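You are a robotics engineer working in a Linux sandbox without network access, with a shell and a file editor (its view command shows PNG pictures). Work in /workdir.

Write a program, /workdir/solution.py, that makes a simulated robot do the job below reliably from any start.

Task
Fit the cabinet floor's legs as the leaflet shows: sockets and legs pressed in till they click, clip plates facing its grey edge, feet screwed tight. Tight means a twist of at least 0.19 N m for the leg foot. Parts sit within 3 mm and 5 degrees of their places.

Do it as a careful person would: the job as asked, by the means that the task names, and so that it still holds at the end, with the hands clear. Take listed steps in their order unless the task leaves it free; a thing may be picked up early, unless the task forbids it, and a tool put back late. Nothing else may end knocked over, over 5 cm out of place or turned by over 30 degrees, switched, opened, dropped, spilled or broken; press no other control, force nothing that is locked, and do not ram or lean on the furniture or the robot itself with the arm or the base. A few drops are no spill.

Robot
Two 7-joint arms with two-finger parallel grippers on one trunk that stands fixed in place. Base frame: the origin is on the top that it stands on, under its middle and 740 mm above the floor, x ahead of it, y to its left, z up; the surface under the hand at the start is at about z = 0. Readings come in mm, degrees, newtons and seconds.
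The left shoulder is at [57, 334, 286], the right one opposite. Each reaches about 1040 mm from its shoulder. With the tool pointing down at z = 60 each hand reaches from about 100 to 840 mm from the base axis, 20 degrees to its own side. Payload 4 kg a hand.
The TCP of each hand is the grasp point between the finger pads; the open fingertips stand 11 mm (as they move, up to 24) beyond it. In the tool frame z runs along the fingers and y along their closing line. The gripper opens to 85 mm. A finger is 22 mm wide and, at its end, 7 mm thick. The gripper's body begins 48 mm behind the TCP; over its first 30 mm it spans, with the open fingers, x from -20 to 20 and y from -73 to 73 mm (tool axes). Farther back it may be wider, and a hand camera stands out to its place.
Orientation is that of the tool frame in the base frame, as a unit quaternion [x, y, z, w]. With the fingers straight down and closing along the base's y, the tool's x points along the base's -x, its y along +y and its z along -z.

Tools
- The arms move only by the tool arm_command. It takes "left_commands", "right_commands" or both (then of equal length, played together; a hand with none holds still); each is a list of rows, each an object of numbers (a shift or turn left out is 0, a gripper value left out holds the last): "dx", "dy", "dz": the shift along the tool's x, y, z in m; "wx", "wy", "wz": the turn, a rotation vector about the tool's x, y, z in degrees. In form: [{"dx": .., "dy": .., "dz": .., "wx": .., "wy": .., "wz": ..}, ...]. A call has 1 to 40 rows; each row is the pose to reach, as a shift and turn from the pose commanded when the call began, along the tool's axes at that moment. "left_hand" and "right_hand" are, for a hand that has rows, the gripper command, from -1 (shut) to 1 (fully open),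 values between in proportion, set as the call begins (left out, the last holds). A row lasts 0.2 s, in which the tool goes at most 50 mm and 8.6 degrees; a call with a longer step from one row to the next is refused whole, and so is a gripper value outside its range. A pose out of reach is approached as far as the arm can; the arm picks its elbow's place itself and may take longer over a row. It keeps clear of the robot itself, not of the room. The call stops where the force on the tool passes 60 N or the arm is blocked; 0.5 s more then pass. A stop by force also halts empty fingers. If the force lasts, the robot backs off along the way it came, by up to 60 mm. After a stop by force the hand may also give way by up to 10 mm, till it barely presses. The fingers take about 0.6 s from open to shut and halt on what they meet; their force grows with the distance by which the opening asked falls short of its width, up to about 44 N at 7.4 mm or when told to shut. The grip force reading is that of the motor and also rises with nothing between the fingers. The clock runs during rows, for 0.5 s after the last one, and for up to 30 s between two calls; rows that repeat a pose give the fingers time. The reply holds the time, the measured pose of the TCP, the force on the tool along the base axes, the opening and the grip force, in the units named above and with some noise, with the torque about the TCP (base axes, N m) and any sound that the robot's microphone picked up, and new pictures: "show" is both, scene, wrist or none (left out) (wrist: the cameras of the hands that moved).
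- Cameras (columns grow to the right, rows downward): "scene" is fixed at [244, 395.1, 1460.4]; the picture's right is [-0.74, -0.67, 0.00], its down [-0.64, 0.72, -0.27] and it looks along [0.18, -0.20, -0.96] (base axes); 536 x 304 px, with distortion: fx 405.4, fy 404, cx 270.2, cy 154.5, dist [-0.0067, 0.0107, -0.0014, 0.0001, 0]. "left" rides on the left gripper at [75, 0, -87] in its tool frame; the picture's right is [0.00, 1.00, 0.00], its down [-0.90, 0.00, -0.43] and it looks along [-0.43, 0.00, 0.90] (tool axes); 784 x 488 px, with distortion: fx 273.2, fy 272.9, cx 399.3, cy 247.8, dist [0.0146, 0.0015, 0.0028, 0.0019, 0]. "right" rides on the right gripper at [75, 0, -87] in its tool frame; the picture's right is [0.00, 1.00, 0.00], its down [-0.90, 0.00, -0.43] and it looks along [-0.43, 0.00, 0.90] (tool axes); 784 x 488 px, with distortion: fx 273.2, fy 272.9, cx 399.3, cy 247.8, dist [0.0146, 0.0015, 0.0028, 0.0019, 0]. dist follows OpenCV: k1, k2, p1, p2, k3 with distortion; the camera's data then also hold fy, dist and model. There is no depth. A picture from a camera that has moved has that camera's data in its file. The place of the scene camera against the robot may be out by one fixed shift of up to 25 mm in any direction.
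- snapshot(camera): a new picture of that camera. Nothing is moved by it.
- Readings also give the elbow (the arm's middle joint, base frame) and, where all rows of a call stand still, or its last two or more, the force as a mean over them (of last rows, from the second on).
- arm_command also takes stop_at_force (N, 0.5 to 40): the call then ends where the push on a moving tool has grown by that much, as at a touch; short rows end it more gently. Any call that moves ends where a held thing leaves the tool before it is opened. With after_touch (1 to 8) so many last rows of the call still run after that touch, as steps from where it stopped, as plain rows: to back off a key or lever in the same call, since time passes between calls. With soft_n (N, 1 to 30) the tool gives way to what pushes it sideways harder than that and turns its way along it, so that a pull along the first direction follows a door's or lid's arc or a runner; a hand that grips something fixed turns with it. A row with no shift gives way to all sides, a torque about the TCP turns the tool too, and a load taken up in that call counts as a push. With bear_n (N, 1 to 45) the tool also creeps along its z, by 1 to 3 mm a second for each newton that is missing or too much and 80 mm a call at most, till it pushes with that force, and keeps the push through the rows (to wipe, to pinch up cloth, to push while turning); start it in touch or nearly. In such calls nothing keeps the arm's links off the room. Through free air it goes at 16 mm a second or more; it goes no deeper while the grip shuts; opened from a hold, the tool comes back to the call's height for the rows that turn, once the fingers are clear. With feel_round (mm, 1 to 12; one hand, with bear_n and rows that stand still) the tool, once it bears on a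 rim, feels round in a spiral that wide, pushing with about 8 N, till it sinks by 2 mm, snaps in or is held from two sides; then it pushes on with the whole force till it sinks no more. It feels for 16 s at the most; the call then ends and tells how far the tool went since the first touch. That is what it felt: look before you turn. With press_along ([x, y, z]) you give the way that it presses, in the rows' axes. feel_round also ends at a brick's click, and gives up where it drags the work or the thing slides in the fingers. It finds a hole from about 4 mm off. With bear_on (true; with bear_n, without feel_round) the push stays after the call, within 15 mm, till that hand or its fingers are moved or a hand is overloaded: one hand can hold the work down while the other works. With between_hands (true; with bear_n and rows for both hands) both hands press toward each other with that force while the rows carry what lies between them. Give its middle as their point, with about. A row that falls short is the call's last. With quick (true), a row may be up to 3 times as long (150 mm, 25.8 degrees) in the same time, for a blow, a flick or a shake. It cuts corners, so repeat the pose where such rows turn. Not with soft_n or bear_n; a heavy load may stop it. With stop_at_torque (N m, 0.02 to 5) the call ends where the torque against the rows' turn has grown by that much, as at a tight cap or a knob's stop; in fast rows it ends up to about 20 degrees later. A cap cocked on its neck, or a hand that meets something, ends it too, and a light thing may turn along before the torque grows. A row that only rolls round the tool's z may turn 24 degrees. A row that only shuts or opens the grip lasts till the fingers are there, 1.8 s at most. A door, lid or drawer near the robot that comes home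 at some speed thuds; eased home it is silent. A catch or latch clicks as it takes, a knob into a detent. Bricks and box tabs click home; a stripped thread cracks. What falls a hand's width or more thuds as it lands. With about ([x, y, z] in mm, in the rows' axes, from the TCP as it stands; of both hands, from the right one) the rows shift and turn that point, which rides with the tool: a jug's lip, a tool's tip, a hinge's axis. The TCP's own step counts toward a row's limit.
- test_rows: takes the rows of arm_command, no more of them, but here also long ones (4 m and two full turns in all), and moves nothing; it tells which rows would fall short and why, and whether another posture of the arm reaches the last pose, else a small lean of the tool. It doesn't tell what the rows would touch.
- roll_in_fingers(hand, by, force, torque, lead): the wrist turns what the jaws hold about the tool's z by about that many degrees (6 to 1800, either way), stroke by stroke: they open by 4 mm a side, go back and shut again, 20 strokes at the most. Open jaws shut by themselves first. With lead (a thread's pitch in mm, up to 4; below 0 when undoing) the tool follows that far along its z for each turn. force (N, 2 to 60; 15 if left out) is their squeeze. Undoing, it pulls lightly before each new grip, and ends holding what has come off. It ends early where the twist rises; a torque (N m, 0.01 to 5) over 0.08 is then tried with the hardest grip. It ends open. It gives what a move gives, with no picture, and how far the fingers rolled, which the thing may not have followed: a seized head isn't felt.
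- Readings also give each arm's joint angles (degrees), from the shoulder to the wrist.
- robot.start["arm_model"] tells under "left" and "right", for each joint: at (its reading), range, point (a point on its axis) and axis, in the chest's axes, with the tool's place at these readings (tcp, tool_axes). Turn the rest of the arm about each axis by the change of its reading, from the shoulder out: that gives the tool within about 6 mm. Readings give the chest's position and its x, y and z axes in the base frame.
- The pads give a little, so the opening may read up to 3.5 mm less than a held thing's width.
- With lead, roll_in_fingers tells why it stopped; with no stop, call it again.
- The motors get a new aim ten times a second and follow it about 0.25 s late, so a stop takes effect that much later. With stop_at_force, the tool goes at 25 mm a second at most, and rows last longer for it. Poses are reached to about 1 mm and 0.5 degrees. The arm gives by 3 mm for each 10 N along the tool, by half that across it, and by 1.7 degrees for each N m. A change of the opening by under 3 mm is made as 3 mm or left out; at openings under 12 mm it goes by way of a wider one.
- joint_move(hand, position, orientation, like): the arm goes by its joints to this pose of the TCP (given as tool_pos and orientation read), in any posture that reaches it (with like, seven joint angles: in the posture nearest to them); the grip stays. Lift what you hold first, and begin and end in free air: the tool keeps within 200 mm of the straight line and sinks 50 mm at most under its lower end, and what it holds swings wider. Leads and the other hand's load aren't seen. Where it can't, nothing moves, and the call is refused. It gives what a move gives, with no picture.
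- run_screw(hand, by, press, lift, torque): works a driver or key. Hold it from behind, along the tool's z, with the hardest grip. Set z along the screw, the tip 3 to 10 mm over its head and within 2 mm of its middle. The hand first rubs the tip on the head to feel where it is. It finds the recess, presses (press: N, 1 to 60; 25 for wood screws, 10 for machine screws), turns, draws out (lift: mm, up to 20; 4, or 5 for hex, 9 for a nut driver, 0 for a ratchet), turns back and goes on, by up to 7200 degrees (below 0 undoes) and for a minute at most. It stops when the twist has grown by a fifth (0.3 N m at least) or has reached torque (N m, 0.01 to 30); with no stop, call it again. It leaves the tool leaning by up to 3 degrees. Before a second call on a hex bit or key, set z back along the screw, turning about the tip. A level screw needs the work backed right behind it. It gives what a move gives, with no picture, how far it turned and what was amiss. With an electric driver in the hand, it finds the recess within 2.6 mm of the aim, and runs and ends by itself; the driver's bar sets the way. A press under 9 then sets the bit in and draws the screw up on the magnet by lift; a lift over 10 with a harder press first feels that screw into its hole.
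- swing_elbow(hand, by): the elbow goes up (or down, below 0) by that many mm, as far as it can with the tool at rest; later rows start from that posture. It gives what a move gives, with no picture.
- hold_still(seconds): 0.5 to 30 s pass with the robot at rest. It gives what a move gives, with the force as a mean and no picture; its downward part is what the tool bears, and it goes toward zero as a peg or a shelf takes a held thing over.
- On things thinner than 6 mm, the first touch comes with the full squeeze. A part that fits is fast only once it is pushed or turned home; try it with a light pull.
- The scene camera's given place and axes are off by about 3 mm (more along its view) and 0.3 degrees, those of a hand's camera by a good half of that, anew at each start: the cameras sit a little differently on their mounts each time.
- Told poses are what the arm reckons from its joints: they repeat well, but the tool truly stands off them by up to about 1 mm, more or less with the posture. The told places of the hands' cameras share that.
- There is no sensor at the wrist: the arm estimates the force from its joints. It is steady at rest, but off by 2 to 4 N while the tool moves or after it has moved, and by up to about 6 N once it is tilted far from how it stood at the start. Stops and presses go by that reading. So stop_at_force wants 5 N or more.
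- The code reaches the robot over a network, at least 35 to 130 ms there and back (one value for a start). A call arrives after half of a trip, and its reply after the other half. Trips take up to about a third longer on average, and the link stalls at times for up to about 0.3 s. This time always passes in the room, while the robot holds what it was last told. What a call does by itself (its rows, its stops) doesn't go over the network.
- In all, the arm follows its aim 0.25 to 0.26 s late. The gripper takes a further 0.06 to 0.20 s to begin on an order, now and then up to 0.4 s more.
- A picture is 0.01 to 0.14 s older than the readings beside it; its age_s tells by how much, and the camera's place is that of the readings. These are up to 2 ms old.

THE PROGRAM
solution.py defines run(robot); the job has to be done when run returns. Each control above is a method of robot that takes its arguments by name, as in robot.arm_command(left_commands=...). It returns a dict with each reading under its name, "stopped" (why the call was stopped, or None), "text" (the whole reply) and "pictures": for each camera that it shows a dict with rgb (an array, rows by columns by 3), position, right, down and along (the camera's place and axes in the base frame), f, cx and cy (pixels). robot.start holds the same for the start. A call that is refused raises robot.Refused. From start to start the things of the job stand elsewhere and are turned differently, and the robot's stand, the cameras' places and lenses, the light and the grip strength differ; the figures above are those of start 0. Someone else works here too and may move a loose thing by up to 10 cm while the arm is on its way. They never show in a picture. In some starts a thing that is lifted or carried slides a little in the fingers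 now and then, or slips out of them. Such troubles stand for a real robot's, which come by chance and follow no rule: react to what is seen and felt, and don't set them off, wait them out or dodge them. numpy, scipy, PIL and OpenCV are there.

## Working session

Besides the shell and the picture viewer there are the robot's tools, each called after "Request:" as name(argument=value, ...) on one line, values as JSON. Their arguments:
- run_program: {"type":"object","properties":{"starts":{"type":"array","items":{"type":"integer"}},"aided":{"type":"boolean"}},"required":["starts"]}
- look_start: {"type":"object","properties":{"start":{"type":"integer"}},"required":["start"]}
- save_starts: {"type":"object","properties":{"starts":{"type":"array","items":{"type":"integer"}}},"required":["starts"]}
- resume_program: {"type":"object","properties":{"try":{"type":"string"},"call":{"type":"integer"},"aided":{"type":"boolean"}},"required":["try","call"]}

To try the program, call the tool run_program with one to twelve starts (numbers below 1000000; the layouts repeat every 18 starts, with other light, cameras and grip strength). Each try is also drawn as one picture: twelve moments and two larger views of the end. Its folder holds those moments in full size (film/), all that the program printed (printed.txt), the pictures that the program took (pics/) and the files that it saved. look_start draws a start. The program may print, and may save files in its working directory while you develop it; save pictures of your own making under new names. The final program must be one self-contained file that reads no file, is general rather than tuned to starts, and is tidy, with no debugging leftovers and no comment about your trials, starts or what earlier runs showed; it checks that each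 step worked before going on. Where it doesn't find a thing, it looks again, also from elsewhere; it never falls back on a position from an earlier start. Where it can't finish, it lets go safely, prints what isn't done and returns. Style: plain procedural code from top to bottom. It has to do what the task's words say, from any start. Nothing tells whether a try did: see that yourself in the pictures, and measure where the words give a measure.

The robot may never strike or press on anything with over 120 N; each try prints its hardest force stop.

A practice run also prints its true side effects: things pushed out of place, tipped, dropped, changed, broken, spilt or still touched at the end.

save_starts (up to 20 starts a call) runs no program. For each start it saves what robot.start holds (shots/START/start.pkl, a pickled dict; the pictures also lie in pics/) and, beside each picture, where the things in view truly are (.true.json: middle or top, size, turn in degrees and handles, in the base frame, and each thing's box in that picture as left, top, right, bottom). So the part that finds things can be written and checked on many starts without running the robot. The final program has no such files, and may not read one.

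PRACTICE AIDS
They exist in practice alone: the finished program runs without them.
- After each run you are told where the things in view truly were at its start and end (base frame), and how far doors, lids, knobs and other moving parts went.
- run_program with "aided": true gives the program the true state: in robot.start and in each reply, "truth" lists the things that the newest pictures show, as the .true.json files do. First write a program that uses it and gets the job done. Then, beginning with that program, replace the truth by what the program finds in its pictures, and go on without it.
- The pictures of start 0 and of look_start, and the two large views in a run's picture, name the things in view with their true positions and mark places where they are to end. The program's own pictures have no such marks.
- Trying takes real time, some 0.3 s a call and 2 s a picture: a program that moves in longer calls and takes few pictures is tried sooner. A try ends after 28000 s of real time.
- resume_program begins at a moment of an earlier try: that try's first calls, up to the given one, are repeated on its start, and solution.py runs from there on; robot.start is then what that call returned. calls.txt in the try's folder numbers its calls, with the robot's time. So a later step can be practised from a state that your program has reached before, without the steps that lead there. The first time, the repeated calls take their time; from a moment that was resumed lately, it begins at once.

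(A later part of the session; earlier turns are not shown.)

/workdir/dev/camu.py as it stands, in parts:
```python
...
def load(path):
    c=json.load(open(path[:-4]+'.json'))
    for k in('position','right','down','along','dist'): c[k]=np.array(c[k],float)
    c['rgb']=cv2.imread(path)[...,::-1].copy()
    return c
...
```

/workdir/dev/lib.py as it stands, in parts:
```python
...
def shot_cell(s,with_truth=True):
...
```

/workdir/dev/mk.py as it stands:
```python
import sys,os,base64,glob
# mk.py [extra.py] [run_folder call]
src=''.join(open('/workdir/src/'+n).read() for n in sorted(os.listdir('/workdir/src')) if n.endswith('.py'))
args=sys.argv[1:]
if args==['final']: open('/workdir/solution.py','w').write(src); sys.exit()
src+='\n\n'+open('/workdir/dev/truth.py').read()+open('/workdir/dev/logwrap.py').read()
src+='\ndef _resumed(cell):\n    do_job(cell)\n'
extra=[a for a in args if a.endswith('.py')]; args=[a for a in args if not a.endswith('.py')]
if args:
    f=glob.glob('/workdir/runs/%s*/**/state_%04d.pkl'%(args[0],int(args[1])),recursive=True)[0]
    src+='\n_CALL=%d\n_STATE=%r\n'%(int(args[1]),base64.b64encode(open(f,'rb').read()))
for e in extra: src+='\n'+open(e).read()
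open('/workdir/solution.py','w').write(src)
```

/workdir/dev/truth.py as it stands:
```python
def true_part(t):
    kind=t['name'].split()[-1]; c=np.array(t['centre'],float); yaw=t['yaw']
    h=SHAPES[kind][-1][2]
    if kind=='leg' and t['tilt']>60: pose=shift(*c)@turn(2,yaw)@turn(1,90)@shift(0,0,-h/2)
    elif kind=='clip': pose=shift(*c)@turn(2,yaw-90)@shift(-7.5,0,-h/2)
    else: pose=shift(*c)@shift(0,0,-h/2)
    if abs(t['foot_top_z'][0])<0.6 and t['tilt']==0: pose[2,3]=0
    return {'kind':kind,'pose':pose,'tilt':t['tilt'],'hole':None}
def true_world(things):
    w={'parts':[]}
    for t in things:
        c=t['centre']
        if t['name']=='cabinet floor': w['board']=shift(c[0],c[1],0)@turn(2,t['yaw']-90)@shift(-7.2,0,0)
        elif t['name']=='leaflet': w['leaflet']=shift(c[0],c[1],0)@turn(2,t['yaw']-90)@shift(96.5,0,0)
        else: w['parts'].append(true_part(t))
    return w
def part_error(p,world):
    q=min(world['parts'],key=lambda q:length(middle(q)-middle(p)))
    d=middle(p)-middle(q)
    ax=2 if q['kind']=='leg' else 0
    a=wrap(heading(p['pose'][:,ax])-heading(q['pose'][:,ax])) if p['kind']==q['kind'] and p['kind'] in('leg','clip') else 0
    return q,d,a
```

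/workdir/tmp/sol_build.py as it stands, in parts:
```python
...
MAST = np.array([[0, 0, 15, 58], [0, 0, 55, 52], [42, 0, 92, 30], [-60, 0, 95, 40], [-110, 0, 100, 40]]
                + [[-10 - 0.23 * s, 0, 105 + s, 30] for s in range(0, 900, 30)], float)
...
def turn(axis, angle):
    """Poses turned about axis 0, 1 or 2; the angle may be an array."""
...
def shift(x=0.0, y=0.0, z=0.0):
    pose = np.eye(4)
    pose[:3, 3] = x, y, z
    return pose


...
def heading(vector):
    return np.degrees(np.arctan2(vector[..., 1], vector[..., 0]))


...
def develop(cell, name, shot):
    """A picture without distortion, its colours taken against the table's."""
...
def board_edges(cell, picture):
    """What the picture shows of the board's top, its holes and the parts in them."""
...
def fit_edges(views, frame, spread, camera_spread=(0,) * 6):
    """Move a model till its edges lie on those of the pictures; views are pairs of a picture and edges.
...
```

```bash
cd /workdir && cat dev/lib.py | head -50; cat runs/038_start86/pics/471_left.json | head -c 900; echo; sed -n 318,433p runs/038_start86/calls.txt | awk '{printf "%s %s %s; ", $1,$2,$4}'; echo; ls runs/038_start86/pics/*.png | xargs -n1 basename | tr '\n' ' '; cat dev/logwrap.py
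```

```text
import pickle, json, glob, sys, os, time
def build():
    src=''.join(open('/workdir/src/'+n).read() for n in sorted(os.listdir('/workdir/src')) if n.endswith('.py'))
    open('/workdir/tmp/sol_build.py','w').write(src)
    sys.path.insert(0,'/workdir/tmp'); sys.dont_write_bytecode=True
    import sol_build
    return sol_build
S=build()
globals().update({k:v for k,v in vars(S).items() if not k.startswith('__')})
exec(open('/workdir/dev/truth.py').read())
STARTS=[0,1,3,4,5,6,7,8,9,10,12,13,14,15,16,17]
def shot_cell(s,with_truth=True):
    st=pickle.load(open(f'/workdir/shots/{s}/start.pkl','rb'))
    things={}
    for c in('scene','left','right'):
        for t in json.load(open(f'/workdir/shots/{s}/pics/000_{c}.true.json'))['things']: things[(t['name'],tuple(t['centre']))]=t
    cell={'robot':None,'now':dict(st),'heard':'','arms':{h:arm_geometry(st,h) for h in HANDS},'held':{h:None for h in HANDS},'parts':[],'board':None,'leaflet':None,'dropped':set(),
          'mount':{c:np.eye(4) for c in ('scene','left','right')},'random':np.random.default_rng(0),'busy':None,'setbacks':0,'searches':0}
    cell['rest']={h:joints_now(cell,h) for h in HANDS}
    truth=true_world(things.values())
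    if with_truth: cell.update(truth)
    return cell,st,truth
{"position": [368.3, -41.5, 274.9], "right": [-0.826, -0.5636, -0.001], "down": [-0.5086, 0.7447, 0.4321], "along": [-0.2429, 0.3574, -0.9018], "f": 273.2, "cx": 399.3, "cy": 247.8, "fy": 272.9, "dist": [0.0146, 0.0015, 0.0028, 0.0019, 0], "model": "radial", "age_s": 0.035}
318 667.2 joint_move; 319 668.9 joint_move; 320 668.9 snapshot; 321 671.5 arm_command; 322 675.5 arm_command; 323 676.6 arm_command; 324 677.8 arm_command; 325 678.9 joint_move; 326 679.0 snapshot; 327 679.9 arm_command; 328 680.6 arm_command; 329 683.0 arm_command; 330 684.7 arm_command; 331 744.1 roll_in_fingers; 332 782.4 roll_in_fingers; 333 783.6 arm_command; 334 784.6 arm_command; 335 785.9 arm_command; 336 788.6 arm_command; 337 789.6 arm_command; 338 794.2 joint_move; 339 795.6 joint_move; 340 796.9 arm_command; 341 797.0 snapshot; 342 797.9 arm_command; 343 801.3 arm_command; 344 801.3 snapshot; 345 802.8 arm_command; 346 804.1 arm_command; 347 808.0 joint_move; 348 811.3 joint_move; 349 811.3 snapshot; 350 813.9 arm_command; 351 817.7 arm_command; 352 818.9 arm_command; 353 820.0 arm_command; 354 822.3 joint_move; 355 824.5 joint_move; 356 827.7 joint_move; 357 830.9 joint_move; 358 831.0 snapshot; 359 832.1 arm_command; 360 832.9 arm_command; 361 835.2 arm_command; 362 836.9 arm_command; 363 901.7 roll_in_fingers; 364 927.6 roll_in_fingers; 365 928.9 arm_command; 366 929.8 arm_command; 367 931.1 arm_command; 368 933.7 arm_command; 369 934.7 arm_command; 370 938.4 joint_move; 371 942.0 joint_move; 372 943.3 arm_command; 373 943.4 snapshot; 374 944.3 arm_command; 375 947.6 arm_command; 376 947.7 snapshot; 377 949.4 arm_command; 378 950.7 arm_command; 379 952.5 joint_move; 380 952.6 snapshot; 381 956.7 joint_move; 382 956.7 snapshot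; 383 962.9 joint_move; 384 963.0 snapshot; 385 968.0 joint_move; 386 968.0 snapshot; 387 970.6 arm_command; 388 974.4 arm_command; 389 975.5 arm_command; 390 976.7 arm_command; 391 978.1 joint_move; 392 978.2 snapshot; 393 979.1 arm_command; 394 979.9 arm_command; 395 982.2 arm_command; 396 983.9 arm_command; 397 1046.6 roll_in_fingers; 398 1082.2 roll_in_fingers; 399 1083.5 arm_command; 400 1084.4 arm_command; 401 1085.8 arm_command; 402 1088.5 arm_command; 403 1089.4 arm_command; 404 1093.8 joint_move; 405 1098.0 joint_move; 406 1099.3 arm_command; 407 1099.3 snapshot; 408 1100.2 arm_command; 409 1103.8 arm_command; 410 1103.8 snapshot; 411 1105.5 arm_command; 412 1106.8 arm_command; 413 1111.6 joint_move; 414 1111.7 snapshot; 415 1114.3 arm_command; 416 1118.0 arm_command; 417 1119.2 arm_command; 418 1120.3 arm_command; 419 1123.4 joint_move; 420 1123.5 snapshot; 421 1124.4 arm_command; 422 1125.1 arm_command; 423 1127.5 arm_command; 424 1129.2 arm_command; 425 1192.0 roll_in_fingers; 426 1217.7 roll_in_fingers; 427 1219.0 arm_command; 428 1219.9 arm_command; 429 1221.1 arm_command; 430 1223.7 arm_command; 431 1224.6 arm_command; 432 1226.9 joint_move; 433 1229.0 joint_move; 
000_left.png 000_right.png 000_scene.png 003_scene.png 005_left.png 014_left.png 018_left.png 022_left.png 028_right.png 032_right.png 036_right.png 039_right.png 046_left.png 049_left.png 058_right.png 062_right.png 067_left.png 071_left.png 077_left.png 084_left.png 095_left.png 099_left.png 103_left.png 110_left.png 122_left.png 126_left.png 130_left.png 137_left.png 147_left.png 150_left.png 154_left.png 165_right.png 180_right.png 183_right.png 189_right.png 198_right.png 211_right.png 214_right.png 220_right.png 230_right.png 240_right.png 244_right.png 250_right.png 258_right.png 272_right.png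 275_right.png 282_right.png 289_right.png 300_right.png 303_right.png 308_right.png 316_right.png 321_right.png 326_left.png 329_left.png 335_left.png 346_right.png 351_right.png 355_right.png 358_right.png 363_right.png 370_right.png 387_right.png 390_right.png 395_right.png 405_left.png 421_left.png 424_left.png 429_left.png 431_left.png 433_left.png 435_left.png 441_left.png 457_left.png 461_left.png 465_left.png 471_left.png 

import pickle as _pk, time as _tm, sys as _sys, base64 as _b64, traceback as _tb
_L={'truth':None,'n':0}
def _say(*a): print(*a,file=_L['f'],flush=True)
def _r(v,n=1): return np.round(np.asarray(v,float),n).tolist()
class _Log:
    def __init__(s,r):
        s.r=r; s.start=r.start; s.Refused=r.Refused; _L['f']=open('log.txt','w'); s.t=_tm.time()
    def __getattr__(s,name):
        def call(**kw):
            hand=kw.get('hand') or kw.get('camera') or ('left' if 'left_commands' in kw else 'right')
            short={k:(np.round(v,0).astype(int).tolist() if k in('position','like') else round(v,2) if isinstance(v,float) else v) for k,v in kw.items() if not k.endswith('commands') and k not in('orientation','hand','camera','position','press_along','like')}
            if name=='arm_command':
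                rows=kw[hand+'_commands']; short['n']=len(rows); short['to']=[round(rows[-1].get(k,0)*(1000 if k[0]=='d' else 1),1) for k in('dx','dy','dz','wx','wy','wz')]
            try: r=getattr(s.r,name)(**kw)
            except s.Refused as e:
                _say('   REFUSED',name,hand,short,kw.get('like'),e); _L['n']+=0; raise
            _L['n']+=1
            if name=='snapshot':
                if r.get('truth'): _L['truth']=true_world(r['truth']['things'] if isinstance(r['truth'],dict) else r['truth'])
                _L['pics']=_L.get('pics',0)+1
                _say(_L['n'],'snap',hand); return r
            if name=='test_rows': return r
            extra=[l for l in r['text'].split('\n') if not l.startswith(('left_','right_','chest','time','left joints','right joints'))]
            off=''
            if name=='joint_move' and np.abs(np.array(kw['like'])-r[hand+'_joint angles']).max()>3: off='OFFPOSTURE'+str(_r(kw['like'],0))
            _say(_L['n'],'t%.0f'%r['time'],name[:5],hand[0],' '.join('%s=%s'%(k[:8],v) for k,v in short.items()),'->',r[hand+'_tool_pos'],'F',r[hand+'_ft_force'],'Tz',r[hand+'_wrist_torque'][2],'gap',r[hand+'_finger_gap'],'q',np.round(r[hand+'_joint angles']).astype(int).tolist(),off,[e.replace("the force on the tool changed by as much as was asked; the commanded pose now lies on the row's line, as far along as the tool got",'TOUCH') for e in extra] or '')
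            return r
        return call
def _desc(p):
    s='%s%s'%(p['kind'],_r(middle(p)))
    if abs(p['pose'][2,2])<0.99 or p['pose'][2,2]<0: s+=' tilt%.0f>%.0f'%(np.degrees(np.arccos(p['pose'][2,2])),heading(p['pose'][:,2]))
    elif p['kind']=='clip': s+=' yaw%.1f'%heading(p['pose'][:,0])
    if 'merit' in p: s+=' m%.2f'%p['merit']
    if _L['truth'] and _L['truth']['parts']:
        q,d,a=part_error(p,_L['truth']); s+=' err%s,%.0f%s'%(_r(d),a,'' if q['kind']==p['kind'] else ' WRONGKIND')
    return s
def _board(cell):
    b=cell['board']; s='board %s %.2f'%(_r(b[:2,3]),heading(b[:,0]))
    if _L['truth'] and 'board' in _L['truth']:
        t=_L['truth']['board']; s+=' err%s,%.1f'%(_r((b-t)[:2,3]),wrap(heading(b[:,0])-heading(t[:,0])))
    return s
def _hook(name,after=None,before=None):
    if name not in globals(): return
    f=globals()[name]
    def g(*a,**k):
        if before: before(*a,**k)
        t=_tm.process_time(); r=f(*a,**k)
        if after: after(r,*a,**k)
        return r
    globals()[name]=g
def _fit(r,*a,**k): _L['share']=r[2]
_hook('fit_edges',_fit)
_hook('refit_board',lambda r,cell,*a,**k:_say('   #',_board(cell),'share %.2f'%_L['share'],r))
_hook('front_merit',lambda r,cell,picture,pose:_say('   # front',_r(pose[:2,3]),_r(heading(pose[:,0])),'share %.2f merit %.2f'%(_L['share'],r)))
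_hook('blemish',lambda r,picture,part:_say('   #     blemish %.2f'%r,_desc(part)) if r>0 else None)
_hook('find_leaflet',lambda r,*a,**k:_say('   # leaflet',None if r is None else (_r(r[:2,3]),_r(heading(r[:,0]))),'share %.2f'%_L['share'],'true',(_r(_L['truth']['leaflet'][:2,3]),_r(heading(_L['truth']['leaflet'][:,0]))) if _L['truth'] and 'leaflet' in _L['truth'] else None))
_hook('find_parts',lambda r,*a,**k:[_say('   #   seen',_desc(p)) for p in r])
def _rp(r,cell,picture,part,*a,**k):
    if _sys._getframe(2).f_code.co_name not in('find_parts','settled'): _say('   # refit',_sys._getframe(2).f_code.co_name,_desc(dict(part,pose=r[0])),'moved',_r(middle(dict(part,pose=r[0]))-middle(part)),'turned',_r(Rotation.from_matrix(r[0][:3,:3]@part['pose'][:3,:3].T).as_rotvec(degrees=True)),'share %.2f'%r[1])
_hook('refit_part',_rp)
_hook('calibrate',lambda r,cell,hand:_say('   # mount',hand,_r(cell['mount'][hand][:3,3],2),_r(Rotation.from_matrix(cell['mount'][hand][:3,:3]).as_rotvec(degrees=True),2),'share %.2f'%_L['share'],_board(cell)))
_hook('find_way',lambda r,*a:_say('   # NO WAY') if r is None else None)
def _state(cell,name='state'):
    _pk.dump({k:v for k,v in cell.items() if k not in('robot','now')}|{'_truth':_L['truth'],'_pic':_L.get('pics'),'now':{k:v for k,v in cell['now'].items() if k not in('pictures','truth')}},open(name+'_%04d.pkl'%_L['n'],'wb'))
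_hook('take_picture',lambda r,cell,name:_state(cell,'snap'))
def _step(name,tell):
    def before(cell,*a,**k):
        if name!='pick_up': _state(cell)
        _say('##',name,tell(cell,*a,**k))
    _hook(name,lambda r,cell,*a,**k:_say('## ->',name,'OK' if r else 'FAILED'),before)
_hook('find_missing',None,lambda cell:_state(cell))
_hook('plan_pick',lambda r,cell,kind,holes:_say('## NO PLAN',kind,holes,[_desc(p) for p in loose_parts(cell,kind)]) if r is None else None)
_step('pick_up',lambda cell,hand,part,grip,width,*a:'%s %s lean %.0f width %.0f'%(hand,_desc(part),np.degrees(np.arccos(-grip[2,2])),width))
_step('put_down',lambda cell,hand,holes:'%s %s %s'%(hand,cell['held'][hand]['kind'],holes))
_step('press_home',lambda cell,part:'%s hole %d'%(part['kind'],part['hole']))
_step('screw_home',lambda cell,part:'%s hole %d'%(part['kind'],part['hole']))
_hook('insert',lambda r,cell,hand,*a:_say('   # insert',r,'lower face %.1f'%lower_face(cell,hand) if cell['held'][hand] else 'lost'))
_hook('feel_top',lambda r,cell,hand,part:_say('   # top',r,'proud %.1f'%proud(cell,hand,part['kind'])))
_hook('check_hold',lambda r,cell,hand,*a:_say('   # held now',_desc(all_parts(cell)[-1])),lambda cell,hand,*a:None)
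_step('face_front',lambda cell,part:'hole %d'%part['hole'])
_step('take_out',lambda cell,part:_desc(part))
_step('shove',lambda cell,part:_desc(part))
_hook('seen_again',lambda r,*a:_say('   # again',r and _desc(r)+' share %.2f'%r['share']))
_hook('locate_board',None,lambda cell:_say('## locate_board'))
_run=run
def run(robot):
    w=_Log(robot)
    try:
        if globals().get('_STATE'):
            cell=_pk.loads(_b64.b64decode(_STATE)); cell['robot']=w; cell.setdefault('searches',0); cell['located']=cell['located'] or -9; cell['now'].update(robot.start); _L['n']=_CALL
            _resumed(cell)
        else: _run(w)
    except Exception:
        _say(_tb.format_exc()); print(_tb.format_exc()[-600:])
    _say('real time %.0f'%(_tm.time()-w.t))
```

```bash
cd /workdir && cat > tmp/k1.py <<'EOF'
exec(open('/workdir/dev/lib.py').read())
run=sys.argv[1]
cell,st,truth=shot_cell(14,False)
cell['board']=None
pics=sorted(glob.glob('runs/%s/pics/*.png'%run))
pose=shift(313,150)@turn(2,180)
for p in pics[4:]:
    name=os.path.basename(p)[:-4].split('_')[1]
    shot=json.load(open(p[:-4]+'.json')); shot['rgb']=cv2.imread(p)[:,:,::-1].copy()
    cell['board']=pose
    pic=develop(cell,name,shot); pic['spheres']=MAST
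    best=None
    for d in (0,-3,3,-6):
      for dx,dy in ((0,0),(-8,5),(8,-5)):
        cell['board']=shift(dx,dy)@pose@turn(2,d)
        e=board_edges(cell,pic)
        m,_,sh=fit_edges([(pic,e)],cell['board'],(4,4,0.5,0,0,1.5))
        if best is None or sh>best[0]+0.02: best=(sh,m@cell['board'],len(e))
    if best[0]>0.4 and best[2]>80:
        pose=shift(*best[1][:2,3])@turn(2,heading(best[1][:,0]))
        print(os.path.basename(p),np.round(pose[:2,3],1),round(float(heading(pose[:,0])),1),'share %.2f'%best[0],best[2],flush=True)
EOF
timeout 550 python3 tmp/k1.py 038_start86
```

```text
005_left.png [313.8 148.8] -179.9 share 0.98 262
014_left.png [313.9 149.5] -179.9 share 0.99 230
018_left.png [311.3 149.3] -179.9 share 0.95 262
022_left.png [312.7 147.4] -179.9 share 1.00 214
028_right.png [313.  152.1] -179.9 share 0.96 262
032_right.png [315.6 149.5] -179.9 share 0.99 201
036_right.png [311.9 148.9] -179.9 share 0.89 241
039_right.png [314.8 148.5] -179.9 share 1.00 136
046_left.png [312.6 151.6] 179.5 share 0.64 262
049_left.png [310.6 151.7] 179.0 share 0.66 262
062_right.png [312.6 146.8] -179.8 share 0.90 262
067_left.png [307.3 151.9] -176.6 share 0.62 177
077_left.png [312.2 151.2] -179.8 share 0.76 247
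084_left.png [312.8 151. ] 180.0 share 0.70 227
103_left.png [313.  149.3] 179.8 share 0.90 86
110_left.png [312.7 150.6] -179.5 share 0.80 143
122_left.png [314.2 150.7] -179.6 share 0.82 137
126_left.png [313.8 146.9] -179.9 share 0.71 110
130_left.png [312.8 147.4] -179.9 share 0.76 262
137_left.png [313.9 148.9] -179.8 share 0.62 260
147_left.png [313.4 150.2] -179.7 share 0.91 109
154_left.png [313.5 150.1] -179.7 share 0.93 82
165_right.png [315.6 149.3] 179.9 share 0.53 243
180_right.png [313.9 145.9] -179.7 share 0.54 124
189_right.png [310.5 141.9] 179.9 share 0.51 258
198_right.png [312.8 152. ] 180.0 share 0.59 150
211_right.png [314.3 152.6] 179.8 share 0.61 120
220_right.png [313.2 147.1] 179.5 share 0.67 133
230_right.png [313.4 151.4] -179.9 share 0.52 262
250_right.png [329.5 135.8] -175.9 share 0.48 117
258_right.png [316.1 150.1] -179.9 share 0.59 262
289_right.png [315.8 149.7] -179.8 share 0.51 258
300_right.png [316. 159.] -179.8 share 0.52 90
308_right.png [314.8 148.8] -179.8 share 0.57 262
316_right.png [312.6 148.3] -179.9 share 0.49 262
321_right.png [312.5 148.4] -179.8 share 0.47 262
326_left.png [308.2 152.7] -179.1 share 0.56 262
329_left.png [315.8 151.8] 179.6 share 0.65 262
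346_right.png [312.9 149.7] -179.5 share 0.54 130
351_right.png [312.9 150.3] -179.6 share 0.53 130
355_right.png [311.7 149.6] -179.2 share 0.41 140
363_right.png [313.4 148.3] -179.7 share 0.58 159
370_right.png [315.  148.8] 179.6 share 0.60 155
395_right.png [311.9 152.1] -180.0 share 0.67 99
405_left.png [313.1 150.4] -179.7 share 0.62 262
421_left.png [309.5 155. ] 176.1 share 0.55 197
429_left.png [291.  163.3] 172.7 share 0.50 262
431_left.png [288.8 165.3] 169.0 share 0.50 262
433_left.png [289.3 162.3] 169.5 share 0.56 262
435_left.png [289.1 166. ] 169.8 share 0.51 262
441_left.png [290.8 165.9] 169.6 share 0.56 262
465_left.png [286.7 166. ] 168.9 share 0.58 260
471_left.png [288.6 166.3] 169.0 share 0.61 262
```

```bash
cd /workdir && cat > tmp/k2.py <<'EOF'
import glob,re,numpy as np
allturn=[]
for f in sorted(glob.glob('runs/0[23]*_start*/log.txt')):
    L=open(f).read().split('\n'); first=None; last=None; turns=[]; pend=None
    for l in L:
        m=re.search(r'# board \[([-\d.]+), ([-\d.]+)\] ([-\d.]+).*True',l)
        if m:
            last=np.array([float(x) for x in m.groups()])
            if first is None: first=last
            if pend is not None:
                turns.append(round((last[2]-pend[2]+180)%360-180,1)); pend=None
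        if l.startswith('## -> screw_home') and last is not None: pend=last
    if turns:
        allturn+=turns
        print(f[5:-8],turns,'moved %.0f'%np.linalg.norm((last-first)[:2]))
a=np.abs(allturn); print(len(a),np.percentile(a,[50,75,90,95,99,100]))
EOF
python3 tmp/k2.py | tail -70; grep -h "roll_" runs/035_start7[0-9]/log.txt | cut -c1-420 | head -12
```

```text
020_start1 [np.float64(0.1), np.float64(-0.3), np.float64(-0.2)] moved 6
021_start0 [np.float64(-0.3), np.float64(0.1), np.float64(-0.0)] moved 3
022_start12 [np.float64(-0.4), np.float64(-1.0), np.float64(-1.0)] moved 2
023_start10 [np.float64(-0.5), np.float64(0.0), np.float64(-0.2)] moved 4
023_start5 [np.float64(-0.3), np.float64(0.0), np.float64(-0.1)] moved 1
024_start18 [np.float64(-0.6), np.float64(-0.7), np.float64(-0.1)] moved 8
024_start20 [np.float64(-0.5), np.float64(-0.8), np.float64(-0.2)] moved 3
024_start21 [np.float64(-0.8), np.float64(-0.0), np.float64(-0.2)] moved 2
024_start22 [np.float64(-0.8), np.float64(-0.0), np.float64(0.5)] moved 3
024_start24 [np.float64(-0.3), np.float64(-0.5), np.float64(-0.4)] moved 8
024_start25 [np.float64(-1.0), np.float64(-0.9), np.float64(0.1)] moved 9
028_start33 [np.float64(-1.1), np.float64(-0.3), np.float64(-0.2)] moved 4
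029_start29 [np.float64(-0.2), np.float64(-1.3), np.float64(-0.4)] moved 1
030_start27 [np.float64(0.1), np.float64(-0.0), np.float64(-0.0)] moved 3
030_start31 [np.float64(-1.4), np.float64(-0.3), np.float64(0.3)] moved 4
030_start32 [np.float64(0.0), np.float64(-0.7), np.float64(0.1)] moved 3
030_start34 [np.float64(-0.2), np.float64(-1.3), np.float64(0.0)] moved 2
030_start35 [np.float64(-1.0), np.float64(-1.1), np.float64(-0.3)] moved 3
031_start39 [np.float64(-0.3), np.float64(0.0), np.float64(0.1)] moved 2
031_start40 [np.float64(-1.3), np.float64(0.2), np.float64(-0.4)] moved 5
031_start44 [np.float64(-0.1), np.float64(-0.2), np.float64(-0.5)] moved 2
031_start49 [np.float64(0.0), np.float64(0.0), np.float64(-0.4)] moved 2
031_start53 [np.float64(0.0), np.float64(-0.4), np.float64(0.0)] moved 1
033_start41 [np.float64(0.2), np.float64(-0.2), np.float64(-0.1)] moved 6
033_start42 [np.float64(-0.5), np.float64(-1.5), np.float64(0.2)] moved 1
033_start43 [np.float64(0.1), np.float64(-0.1), np.float64(-0.1)] moved 1
033_start45 [np.float64(-0.2), np.float64(-2.4), np.float64(-0.1)] moved 8
033_start46 [np.float64(-5.5), np.float64(-3.3), np.float64(-0.5)] moved 21
033_start47 [np.float64(-0.8), np.float64(-0.2), np.float64(-0.6)] moved 3
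033_start48 [np.float64(0.0), np.float64(0.0), np.float64(-0.1)] moved 4
033_start50 [np.float64(-0.2), np.float64(-0.1), np.float64(-0.9)] moved 2
033_start51 [np.float64(-0.1), np.float64(-0.0), np.float64(0.2)] moved 2
033_start52 [np.float64(-0.1), np.float64(-1.5), np.float64(-0.3)] moved 2
033_start56 [np.float64(-1.5), np.float64(-0.7), np.float64(0.0), np.float64(-0.0)] moved 0
034_start57 [np.float64(-0.7), np.float64(0.0), np.float64(-0.1)] moved 4
034_start58 [np.float64(0.1), np.float64(-0.8), np.float64(-0.3)] moved 7
034_start59 [np.float64(0.1), np.float64(-0.1), np.float64(-0.8)] moved 3
034_start60 [np.float64(-2.6), np.float64(-0.5), np.float64(-0.1)] moved 2
034_start61 [np.float64(0.2), np.float64(-1.8), np.float64(-0.4)] moved 5
034_start62 [np.float64(-0.5), np.float64(-0.0), np.float64(-0.3)] moved 5
034_start63 [np.float64(0.1), np.float64(-0.1), np.float64(0.0)] moved 1
034_start64 [np.float64(0.2), np.float64(-0.6), np.float64(-0.6)] moved 2
034_start66 [np.float64(-0.2), np.float64(0.2), np.float64(-0.3)] moved 1
034_start67 [np.float64(-0.2), np.float64(0.0), np.float64(-1.6)] moved 4
034_start73 [np.float64(-0.0), np.float64(0.1), np.float64(0.0), np.float64(-0.1), np.float64(-0.4)] moved 2
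035_start68 [np.float64(-0.1), np.float64(0.5), np.float64(-0.5)] moved 1
035_start69 [np.float64(-0.3), np.float64(-0.0), np.float64(0.3)] moved 1
035_start70 [np.float64(-0.2), np.float64(-0.3), np.float64(-0.7)] moved 4
035_start71 [np.float64(-0.0), np.float64(-0.3), np.float64(0.1)] moved 0
035_start72 [np.float64(-0.1), np.float64(-0.4), np.float64(-0.0)] moved 6
035_start76 [np.float64(-1.2), np.float64(-0.3), np.float64(-0.9)] moved 0
035_start77 [np.float64(-0.8), np.float64(-0.3), np.float64(-0.6)] moved 1
035_start78 [np.float64(-0.7), np.float64(-0.9), np.float64(-0.2)] moved 0
035_start79 [np.float64(-0.0), np.float64(-0.1), np.float64(-1.3)] moved 2
165 [0.2   0.6   1.06  1.48  2.852 5.5  ]
365 t789 roll_ r by=1300 force=20 torque=0.35 lead=3.0 -> [249.5, 284.9, 130.4] F [1.7, 2.4, -2.6] Tz -0.07 gap 65.5 q [82, 56, 24, 52, -21, 76, -162]  ['fingers rolled: 910.0', 'strokes: 6']
366 t817 roll_ r by=1300 force=20 torque=0.35 lead=3.0 -> [249.8, 285.2, 130.2] F [2.2, 1.1, -1.7] Tz -0.1 gap 65.9 q [76, 55, 10, 52, -9, 74, -103]  ['fingers rolled: 143.0', 'strokes: 3', 'stopped: the twist at the wrist rose to the torque asked for']
396 t941 roll_ l by=1300 force=20 torque=0.35 lead=3.0 -> [379.7, 284.6, 129.7] F [-0.7, -0.6, 0.7] Tz 0.13 gap 65.5 q [-44, 57, -92, 123, 61, 74, 175]  ['fingers rolled: 940.0', 'strokes: 6']
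397 t967 roll_ l by=1300 force=20 torque=0.35 lead=3.0 -> [379.4, 284.8, 128.9] F [0.7, 0.4, -0.5] Tz 0.15 gap 65.9 q [-40, 36, -69, 123, 45, 52, 100]  ['fingers rolled: 143.0', 'strokes: 3', 'stopped: the twist at the wrist rose to the torque asked for']
425 t1074 roll_ l by=1300 force=20 torque=0.35 lead=3.0 -> [248.1, 15.7, 129.6] F [1.7, -0.1, 1.1] Tz 0.21 gap 65.5 q [12, 49, -79, 115, 55, 65, 176]  ['fingers rolled: 920.0', 'strokes: 6']
426 t1100 roll_ l by=1300 force=20 torque=0.35 lead=3.0 -> [248.3, 15.7, 128.1] F [-1.0, -0.3, 0.1] Tz 0.14 gap 65.9 q [17, 37, -61, 116, 42, 52, 114]  ['fingers rolled: 135.0', 'strokes: 3', 'stopped: the twist at the wrist rose to the torque asked for']
456 t1219 roll_ l by=1300 force=20 torque=0.35 lead=3.0 -> [377.0, 14.0, 129.0] F [0.6, 0.0, -0.3] Tz 0.14 gap 65.9 q [8, 48, -64, 100, 49, 64, 168]  ['fingers rolled: 960.0', 'strokes: 6']
457 t1244 roll_ l by=1300 force=20 torque=0.35 lead=3.0 -> [377.1, 14.1, 128.8] F [-1.4, 0.1, -0.3] Tz 0.02 gap 65.9 q [20, 36, -37, 101, 27, 52, 74]  ['fingers rolled: 119.0', 'strokes: 3', 'stopped: the twist at the wrist rose to the torque asked for']
378 t820 roll_ r by=1300 force=20 torque=0.35 lead=3.0 -> [248.4, 334.6, 131.1] F [0.7, 1.1, 0.8] Tz 0.0 gap 65.5 q [78, 64, 16, 33, -14, 84, -159]  ['fingers rolled: 810.0', 'strokes: 6']
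379 t858 roll_ r by=1300 force=20 torque=0.35 lead=3.0 -> [248.4, 334.5, 129.2] F [-3.4, -0.6, 1.5] Tz 0.01 gap 66.0 q [74, 64, -5, 32, 5, 84, -19]  ['fingers rolled: 270.0', 'strokes: 4', 'stopped: the twist at the wrist rose to the torque asked for']
411 t982 roll_ l by=1300 force=20 torque=0.35 lead=3.0 -> [378.4, 334.8, 129.6] F [0.1, 0.3, -0.2] Tz 0.03 gap 66.0 q [-53, 60, -95, 124, 63, 77, 175]  ['fingers rolled: 980.0', 'strokes: 6']
412 t1007 roll_ l by=1300 force=20 torque=0.35 lead=3.0 -> [378.5, 335.3, 129.8] F [-1.0, 1.6, -0.3] Tz 0.04 gap 66.8 q [-47, 32, -63, 123, 39, 48, 69]  ['fingers rolled: 95.0', 'strokes: 3', 'stopped: the twist at the wrist rose to the torque asked for']
```

```bash
cd /workdir && cp solution.py tmp/final_038.py && cp -r src tmp/src_038 && cat > solution.py <<'EOF'
def show(r, what):
    print(what, r.get("stopped"), r.get("left_tool_pos"), r.get("left_ft_force"), r.get("left_wrist_torque"),
          r.get("left_joint angles"), r.get("left_elbow"))
    print([l for l in r["text"].split("\n") if not l.startswith(("left_", "right_", "chest", "time"))])


def where(robot):
    r = robot.snapshot(camera="scene")
    t = r["truth"]
    t = t["things"] if isinstance(t, dict) else t
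    print([(x["name"], x["centre"]) for x in t if x["name"] in ("leg foot", "cabinet floor", "leaflet")])


def run(robot):
    show(robot.start, "start")
    where(robot)
    for _ in range(3):
        r = robot.roll_in_fingers(hand="left", by=1300, force=20, torque=0.35, lead=3.0)
        show(r, "roll")
        where(robot)
        if r["stopped"]:
            break
EOF
```

```text
(no output)
```

Request:
resume_program(try="038_start86", call=362, aided=true)

```text
start 86: the program ran to its end; ended at 927 s after 5 calls; force stops 0; side effects: none; picture: runs/039_start86/film.png
truly, at the start (base frame, mm): toe kick clip middle [251.0, 507.0, 9.0], turned 59.0 degrees; toe kick clip middle [333.0, 427.0, 9.0], turned 19.0 degrees; leg socket middle [108.0, 34.0, 18.0], turned -127.0 degrees; cabinet leg middle [345.0, -306.0, 16.0], turned 97.0 degrees; leg foot middle [157.0, -332.0, 21.0], turned 19.0 degrees; leg socket middle [162.0, 539.0, 18.0], turned 176.0 degrees; cabinet leg middle [243.0, -82.0, 16.0], turned -14.0 degrees; leg foot middle [490.0, -233.0, 21.0], turned -40.0 degrees; leg socket middle [242.0, 400.0, 18.0], turned -88.0 degrees; cabinet leg middle [128.0, -68.0, 16.0], turned 27.0 degrees; leg foot middle [127.0, -183.0, 21.0], turned 40.0 degrees; leg socket middle [471.0, 519.0, 18.0], turned 159.0 degrees; cabinet leg middle [243.0, -234.0, 16.0], turned -44.0 degrees; leg foot middle [340.0, -189.0, 21.0], turned -122.0 degrees; leaflet middle [560.0, 130.0, 133.0], turned -86.0 degrees; cabinet floor middle [307.0, 150.0, 10.0], turned -90.0 degrees
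truly, at the end (base frame, mm): toe kick clip middle [243.0, 287.0, 56.0], turned -91.0 degrees; toe kick clip middle [239.0, 17.0, 56.0], turned -90.0 degrees; cabinet leg middle [380.0, 285.0, 67.0], turned -115.0 degrees; leg foot middle [157.0, -332.0, 21.0], turned 19.0 degrees; leg socket middle [380.0, 285.0, 29.0], turned -169.0 degrees; cabinet leg middle [377.0, 15.0, 67.0], turned -61.0 degrees; leg foot middle [250.0, 287.0, 104.0], turned 31.0 degrees; leg socket middle [250.0, 287.0, 29.0], turned -103.0 degrees; cabinet leg middle [250.0, 287.0, 67.0], turned -60.0 degrees; leg foot middle [127.0, -183.0, 21.0], turned 40.0 degrees; leg socket middle [377.0, 15.0, 29.0], turned 69.0 degrees; cabinet leg middle [247.0, 17.0, 67.0], turned -32.0 degrees; leg foot middle [380.0, 285.0, 104.0], turned 14.0 degrees; cabinet floor middle [306.0, 151.0, 10.0], turned -91.0 degrees; leaflet middle [560.0, 130.0, 133.0], turned -86.0 degrees
start None [379.3, 285.2, 136.6] [0.1, 1.9, 0.1] [-0.49, -0.23, -0.04] [5.6, 17.0, -2.4, 123.5, 0.8, 39.6, -9.0] [183.0, 323.0, 688.0]
["left joints allow a turn about the tool's z of: [270.0, -250.0]"]
[('leg foot', [157.0, -332.0, 21.0]), ('leg foot', [249.0, 285.0, 104.0]), ('leg foot', [127.0, -183.0, 21.0]), ('leg foot', [379.0, 285.0, 113.0]), ('cabinet floor', [308.0, 151.0, 10.0]), ('leaflet', [560.0, 130.0, 133.0])]
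roll None [378.8, 285.6, 128.7] [0.1, -0.7, -1.9] [0.0, 0.01, 0.04] [-44.3, 55.6, -90.2, 123.0, 60.2, 71.7, 175.4] [297.0, 578.0, 528.8]
['fingers rolled: 970.0', 'strokes: 6']
[('leg foot', [157.0, -332.0, 21.0]), ('leg foot', [249.0, 285.0, 104.0]), ('leg foot', [127.0, -183.0, 21.0]), ('leg foot', [379.0, 286.0, 105.0]), ('cabinet floor', [308.0, 151.0, 10.0]), ('leaflet', [560.0, 130.0, 133.0])]
roll the twist at the wrist rose to the torque asked for [380.2, 285.8, 128.8] [0.5, 0.1, -0.8] [-0.15, -0.03, -0.14] [-35.0, 30.3, -58.2, 122.5, 36.0, 46.6, 75.6] [225.1, 456.0, 652.1]
['fingers rolled: 95.0', 'strokes: 3', 'stopped: the twist at the wrist rose to the torque asked for']
[('leg foot', [157.0, -332.0, 21.0]), ('leg foot', [250.0, 287.0, 104.0]), ('leg foot', [127.0, -183.0, 21.0]), ('leg foot', [380.0, 285.0, 104.0]), ('cabinet floor', [306.0, 151.0, 10.0]), ('leaflet', [560.0, 130.0, 133.0])]
```

```bash
cd /workdir && python3 - <<'EOF'
s=open('solution.py').read()
s=s[:s.index("    for _ in range(3):")]
open('solution.py','w').write(s)
EOF
cat runs/039_start86/calls.txt | tail -7
```

```text
361 835.2 s arm_command
362 836.9 s arm_command
363 836.9 s snapshot
364 901.8 s roll_in_fingers
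365 901.8 s snapshot
366 927.0 s roll_in_fingers
367 927.1 s snapshot
```

Request:
resume_program(try="038_start86", call=364, aided=true)

```text
start 86: the program ran to its end; ended at 928 s after 1 calls; force stops 0; side effects: none; picture: runs/040_start86/film.png
truly, at the start (base frame, mm): toe kick clip middle [251.0, 507.0, 9.0], turned 59.0 degrees; toe kick clip middle [333.0, 427.0, 9.0], turned 19.0 degrees; leg socket middle [108.0, 34.0, 18.0], turned -127.0 degrees; cabinet leg middle [345.0, -306.0, 16.0], turned 97.0 degrees; leg foot middle [157.0, -332.0, 21.0], turned 19.0 degrees; leg socket middle [162.0, 539.0, 18.0], turned 176.0 degrees; cabinet leg middle [243.0, -82.0, 16.0], turned -14.0 degrees; leg foot middle [490.0, -233.0, 21.0], turned -40.0 degrees; leg socket middle [242.0, 400.0, 18.0], turned -88.0 degrees; cabinet leg middle [128.0, -68.0, 16.0], turned 27.0 degrees; leg foot middle [127.0, -183.0, 21.0], turned 40.0 degrees; leg socket middle [471.0, 519.0, 18.0], turned 159.0 degrees; cabinet leg middle [243.0, -234.0, 16.0], turned -44.0 degrees; leg foot middle [340.0, -189.0, 21.0], turned -122.0 degrees; leaflet middle [560.0, 130.0, 133.0], turned -86.0 degrees; cabinet floor middle [307.0, 150.0, 10.0], turned -90.0 degrees
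truly, at the end (base frame, mm): toe kick clip middle [244.0, 312.0, 56.0], turned -101.0 degrees; toe kick clip middle [194.0, 46.0, 56.0], turned -100.0 degrees; leg socket middle [201.0, 45.0, 29.0], turned -108.0 degrees; cabinet leg middle [379.0, 286.0, 67.0], turned -125.0 degrees; leg foot middle [157.0, -332.0, 21.0], turned 19.0 degrees; leg socket middle [379.0, 286.0, 29.0], turned -179.0 degrees; cabinet leg middle [329.0, 21.0, 67.0], turned -71.0 degrees; leg foot middle [251.0, 310.0, 104.0], turned 21.0 degrees; leg socket middle [251.0, 310.0, 29.0], turned -113.0 degrees; cabinet leg middle [251.0, 310.0, 67.0], turned -70.0 degrees; leg foot middle [127.0, -183.0, 21.0], turned 40.0 degrees; leg socket middle [329.0, 21.0, 29.0], turned 59.0 degrees; cabinet leg middle [201.0, 45.0, 67.0], turned -41.0 degrees; leg foot middle [379.0, 286.0, 104.0], turned 3.0 degrees; cabinet floor middle [283.0, 167.0, 10.0], turned -101.0 degrees; leaflet middle [560.0, 130.0, 133.0], turned -86.0 degrees
start the twist at the wrist rose to the torque asked for [378.7, 286.2, 129.1] [0.6, 0.0, -0.8] [-0.06, -0.09, 0.01] [-36.8, 31.5, -61.3, 123.0, 38.5, 47.5, 84.2] [227.0, 466.0, 648.0]
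['fingers rolled: 95.0', 'strokes: 3', 'stopped: the twist at the wrist rose to the torque asked for']
[('leg foot', [157.0, -332.0, 21.0]), ('leg foot', [251.0, 310.0, 104.0]), ('leg foot', [127.0, -183.0, 21.0]), ('leg foot', [379.0, 286.0, 104.0]), ('cabinet floor', [283.0, 167.0, 10.0]), ('leaflet', [560.0, 130.0, 133.0])]
```

```bash
cd /workdir && cat > solution.py <<'EOF'
import numpy as np


def state(robot):
    t = robot.snapshot(camera="scene")["truth"]
    t = t["things"] if isinstance(t, dict) else t
    near = lambda name: min([x for x in t if x["name"] == name], key=lambda x: np.hypot(x["centre"][0] - 379, x["centre"][1] - 285))
    key = [k for k in near("leg foot") if "turn" in k or "yaw" in k][0]
    return (near("leg foot")[key] - near("cabinet leg")[key]) % 360, near("cabinet floor")[key], near("leg foot")


def run(robot):
    print(state(robot)[2])
    r = robot.roll_in_fingers(hand="left", by=1300, force=20, torque=0.06, lead=3.0)
    print(r["stopped"], state(robot)[:2])
    r = robot.arm_command(left_commands=[{}] * 3, left_hand=-1)
    out = []
    for k in range(45):
        r = robot.arm_command(left_commands=[{"wz": 1.5}] * 3)
        rel, board, _ = state(robot)
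        out.append((rel, board, r["left_wrist_torque"][2]))
        if abs(board + 90) > 3:
            break
    print(out)
EOF
```

```text
(no output)
```

Request:
resume_program(try="038_start86", call=362, aided=true)

```text
start 86: the program ran to its end; ended at 955 s after 94 calls; force stops 0; side effects: legs foot3 is still touched; picture: runs/041_start86/film.png
truly, at the start (base frame, mm): toe kick clip middle [251.0, 507.0, 9.0], turned 59.0 degrees; toe kick clip middle [333.0, 427.0, 9.0], turned 19.0 degrees; leg socket middle [108.0, 34.0, 18.0], turned -127.0 degrees; cabinet leg middle [345.0, -306.0, 16.0], turned 97.0 degrees; leg foot middle [157.0, -332.0, 21.0], turned 19.0 degrees; leg socket middle [162.0, 539.0, 18.0], turned 176.0 degrees; cabinet leg middle [243.0, -82.0, 16.0], turned -14.0 degrees; leg foot middle [490.0, -233.0, 21.0], turned -40.0 degrees; leg socket middle [242.0, 400.0, 18.0], turned -88.0 degrees; cabinet leg middle [128.0, -68.0, 16.0], turned 27.0 degrees; leg foot middle [127.0, -183.0, 21.0], turned 40.0 degrees; leg socket middle [471.0, 519.0, 18.0], turned 159.0 degrees; cabinet leg middle [243.0, -234.0, 16.0], turned -44.0 degrees; leg foot middle [340.0, -189.0, 21.0], turned -122.0 degrees; leaflet middle [560.0, 130.0, 133.0], turned -86.0 degrees; cabinet floor middle [307.0, 150.0, 10.0], turned -90.0 degrees
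truly, at the end (base frame, mm): toe kick clip middle [183.0, 251.0, 56.0], turned -88.0 degrees; toe kick clip middle [194.0, -18.0, 56.0], turned -88.0 degrees; leg socket middle [201.0, -18.0, 29.0], turned -95.0 degrees; cabinet leg middle [321.0, 256.0, 67.0], turned -112.0 degrees; leg foot middle [157.0, -332.0, 21.0], turned 19.0 degrees; leg socket middle [321.0, 256.0, 29.0], turned -166.0 degrees; cabinet leg middle [331.0, -13.0, 67.0], turned -58.0 degrees; leg foot middle [191.0, 252.0, 104.0], turned 34.0 degrees; leg socket middle [191.0, 252.0, 29.0], turned -100.0 degrees; cabinet leg middle [191.0, 252.0, 67.0], turned -57.0 degrees; leg foot middle [127.0, -183.0, 21.0], turned 40.0 degrees; leg socket middle [331.0, -13.0, 29.0], turned 72.0 degrees; cabinet leg middle [201.0, -18.0, 67.0], turned -29.0 degrees; leg foot middle [320.0, 256.0, 106.0], turned -110.0 degrees; cabinet floor middle [254.0, 119.0, 10.0], turned -88.0 degrees; leaflet middle [560.0, 130.0, 133.0], turned -86.0 degrees
{'name': 'leg foot', 'centre': [379.0, 285.0, 113.0], 'size': [54.0, 54.0, 41.0], 'yaw': 14.0, 'tilt': 0, 'foot_top_z': [92.0, 133.0]}
None (58.0, -90.0)
[(56.0, -90.0, -0.06), (55.0, -90.0, -0.04), (53.0, -90.0, -0.01), (52.0, -90.0, 0.06), (50.0, -90.0, 0.07), (49.0, -90.0, -0.01), (47.0, -90.0, -0.02), (46.0, -90.0, -0.06), (44.0, -90.0, -0.09), (43.0, -90.0, -0.09), (41.0, -90.0, -0.03), (40.0, -90.0, 0.01), (38.0, -90.0, -0.05), (37.0, -90.0, 0.04), (35.0, -90.0, -0.05), (35.0, -90.0, -0.02), (34.0, -90.0, -0.07), (33.0, -90.0, -0.07), (32.0, -90.0, -0.05), (31.0, -90.0, -0.06), (31.0, -90.0, -0.1), (30.0, -89.0, 0.02), (28.0, -89.0, -0.07), (28.0, -89.0, -0.07), (27.0, -89.0, -0.05), (26.0, -89.0, 0.0), (24.0, -89.0, -0.01), (22.0, -89.0, -0.05), (21.0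, -89.0, -0.19), (20.0, -89.0, -0.12), (19.0, -89.0, 0.03), (18.0, -89.0, 0.19), (17.0, -89.0, -0.01), (16.0, -89.0, -0.09), (14.0, -89.0, -0.03), (13.0, -89.0, 0.03), (12.0, -89.0, -0.02), (11.0, -89.0, 0.0), (10.0, -88.0, 0.03), (9.0, -88.0, -0.07), (8.0, -88.0, -0.01), (6.0, -88.0, -0.02), (4.0, -88.0, -0.03), (3.0, -88.0, 0.0), (2.0, -88.0, -0.02)]
```

```bash
cd /workdir && python3 - <<'EOF'
s=open('solution.py').read()
s=s[:s.index("def run(robot):")]+'''def run(robot):
    for _ in range(3):
        r = robot.roll_in_fingers(hand="left", by=1300, force=20, torque=0.06, lead=3.0)
        print(r["stopped"], state(robot)[:2], r["left_joint angles"])
        if r["stopped"]:
            break
    back = r["left_joint angles"][6]
    r = robot.arm_command(left_commands=[{"wz": -8.0 * k} for k in range(1, 9)])
    print(r["left_joint angles"])
    r = robot.arm_command(left_commands=[{}] * 3, left_hand=-1)
    out = [(state(robot)[:2], r["left_wrist_torque"][2])]
    for k in range(40):
        r = robot.arm_command(left_commands=[{"wz": 1.5}] * 4)
        rel, board, _ = state(robot)
        out.append((rel, board, r["left_wrist_torque"][2]))
        if abs(board + 90) > 7:
            break
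    print(out)
'''
open('solution.py','w').write(s)
EOF
```

```text
(no output)
```

Request:
resume_program(try="038_start86", call=362, aided=true)

```text
start 86: the program ran to its end; ended at 1004 s after 87 calls; force stops 0; side effects: legs foot3 is still touched; picture: runs/042_start86/film.png
truly, at the start (base frame, mm): toe kick clip middle [251.0, 507.0, 9.0], turned 59.0 degrees; toe kick clip middle [333.0, 427.0, 9.0], turned 19.0 degrees; leg socket middle [108.0, 34.0, 18.0], turned -127.0 degrees; cabinet leg middle [345.0, -306.0, 16.0], turned 97.0 degrees; leg foot middle [157.0, -332.0, 21.0], turned 19.0 degrees; leg socket middle [162.0, 539.0, 18.0], turned 176.0 degrees; cabinet leg middle [243.0, -82.0, 16.0], turned -14.0 degrees; leg foot middle [490.0, -233.0, 21.0], turned -40.0 degrees; leg socket middle [242.0, 400.0, 18.0], turned -88.0 degrees; cabinet leg middle [128.0, -68.0, 16.0], turned 27.0 degrees; leg foot middle [127.0, -183.0, 21.0], turned 40.0 degrees; leg socket middle [471.0, 519.0, 18.0], turned 159.0 degrees; cabinet leg middle [243.0, -234.0, 16.0], turned -44.0 degrees; leg foot middle [340.0, -189.0, 21.0], turned -122.0 degrees; leaflet middle [560.0, 130.0, 133.0], turned -86.0 degrees; cabinet floor middle [307.0, 150.0, 10.0], turned -90.0 degrees
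truly, at the end (base frame, mm): toe kick clip middle [243.0, 287.0, 56.0], turned -93.0 degrees; toe kick clip middle [232.0, 18.0, 56.0], turned -92.0 degrees; leg socket middle [240.0, 17.0, 29.0], turned -99.0 degrees; cabinet leg middle [381.0, 282.0, 67.0], turned -117.0 degrees; leg foot middle [157.0, -332.0, 21.0], turned 19.0 degrees; leg socket middle [381.0, 282.0, 29.0], turned -171.0 degrees; cabinet leg middle [370.0, 12.0, 67.0], turned -62.0 degrees; leg foot middle [251.0, 287.0, 104.0], turned 30.0 degrees; leg socket middle [251.0, 287.0, 29.0], turned -105.0 degrees; cabinet leg middle [251.0, 287.0, 67.0], turned -62.0 degrees; leg foot middle [127.0, -183.0, 21.0], turned 40.0 degrees; leg socket middle [370.0, 12.0, 29.0], turned 68.0 degrees; cabinet leg middle [240.0, 17.0, 67.0], turned -33.0 degrees; leg foot middle [381.0, 282.0, 104.0], turned 11.0 degrees; cabinet floor middle [303.0, 150.0, 10.0], turned -92.0 degrees; leaflet middle [560.0, 130.0, 133.0], turned -86.0 degrees
None (58.0, -90.0) [-43.9, 56.1, -90.6, 122.4, 60.0, 72.9, 175.4]
the twist at the wrist rose to the torque asked for (150.0, -90.0) [-30.1, 27.3, -50.5, 122.0, 29.8, 45.0, 57.9]
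[-17.3, 22.1, -31.8, 122.2, 17.1, 41.2, 7.4]
[((150.0, -90.0), -0.05), (149.0, -90.0, 0.05), (147.0, -90.0, 0.05), (146.0, -90.0, 0.13), (144.0, -90.0, 0.14), (143.0, -90.0, 0.12), (142.0, -90.0, 0.19), (140.0, -90.0, 0.13), (138.0, -90.0, 0.15), (137.0, -90.0, 0.19), (135.0, -90.0, 0.09), (134.0, -90.0, 0.15), (133.0, -90.0, 0.25), (131.0, -90.0, 0.25), (130.0, -90.0, 0.28), (128.0, -90.0, 0.17), (127.0, -90.0, 0.46), (127.0, -90.0, 1.02), (127.0, -90.0, 0.97), (127.0, -90.0, 0.89), (127.0, -90.0, 0.73), (127.0, -90.0, 0.89), (127.0, -90.0, 0.98), (127.0, -90.0, 1.1), (127.0, -90.0, 1.35), (128.0, -90.0, 1.42), (128.0, -90.0, 1.59), (127.0, -91.0, 1.6), (127.0, -92.0, 1.27), (127.0, -92.0, 1.24), (127.0, -92.0, 1.18), (127.0, -92.0, 1.19), (127.0, -92.0, 1.24), (127.0, -92.0, 1.24), (128.0, -92.0, 1.16), (128.0, -92.0, 1.07), (128.0, -92.0, 0.8), (128.0, -92.0, 0.9), (128.0, -92.0, 0.94), (128.0, -92.0, 1.09), (128.0, -92.0, 1.21)]
```

```bash
cd /workdir && python3 dev/mk.py final && cmp solution.py runs/038_start86/solution.py && echo "identical to the file of run 038" && grep -n "open(\|pickle\|truth\|import " solution.py
```

```text
identical to the file of run 038
7:import cv2
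8:import numpy as np
9:from scipy.spatial.transform import Rotation
```

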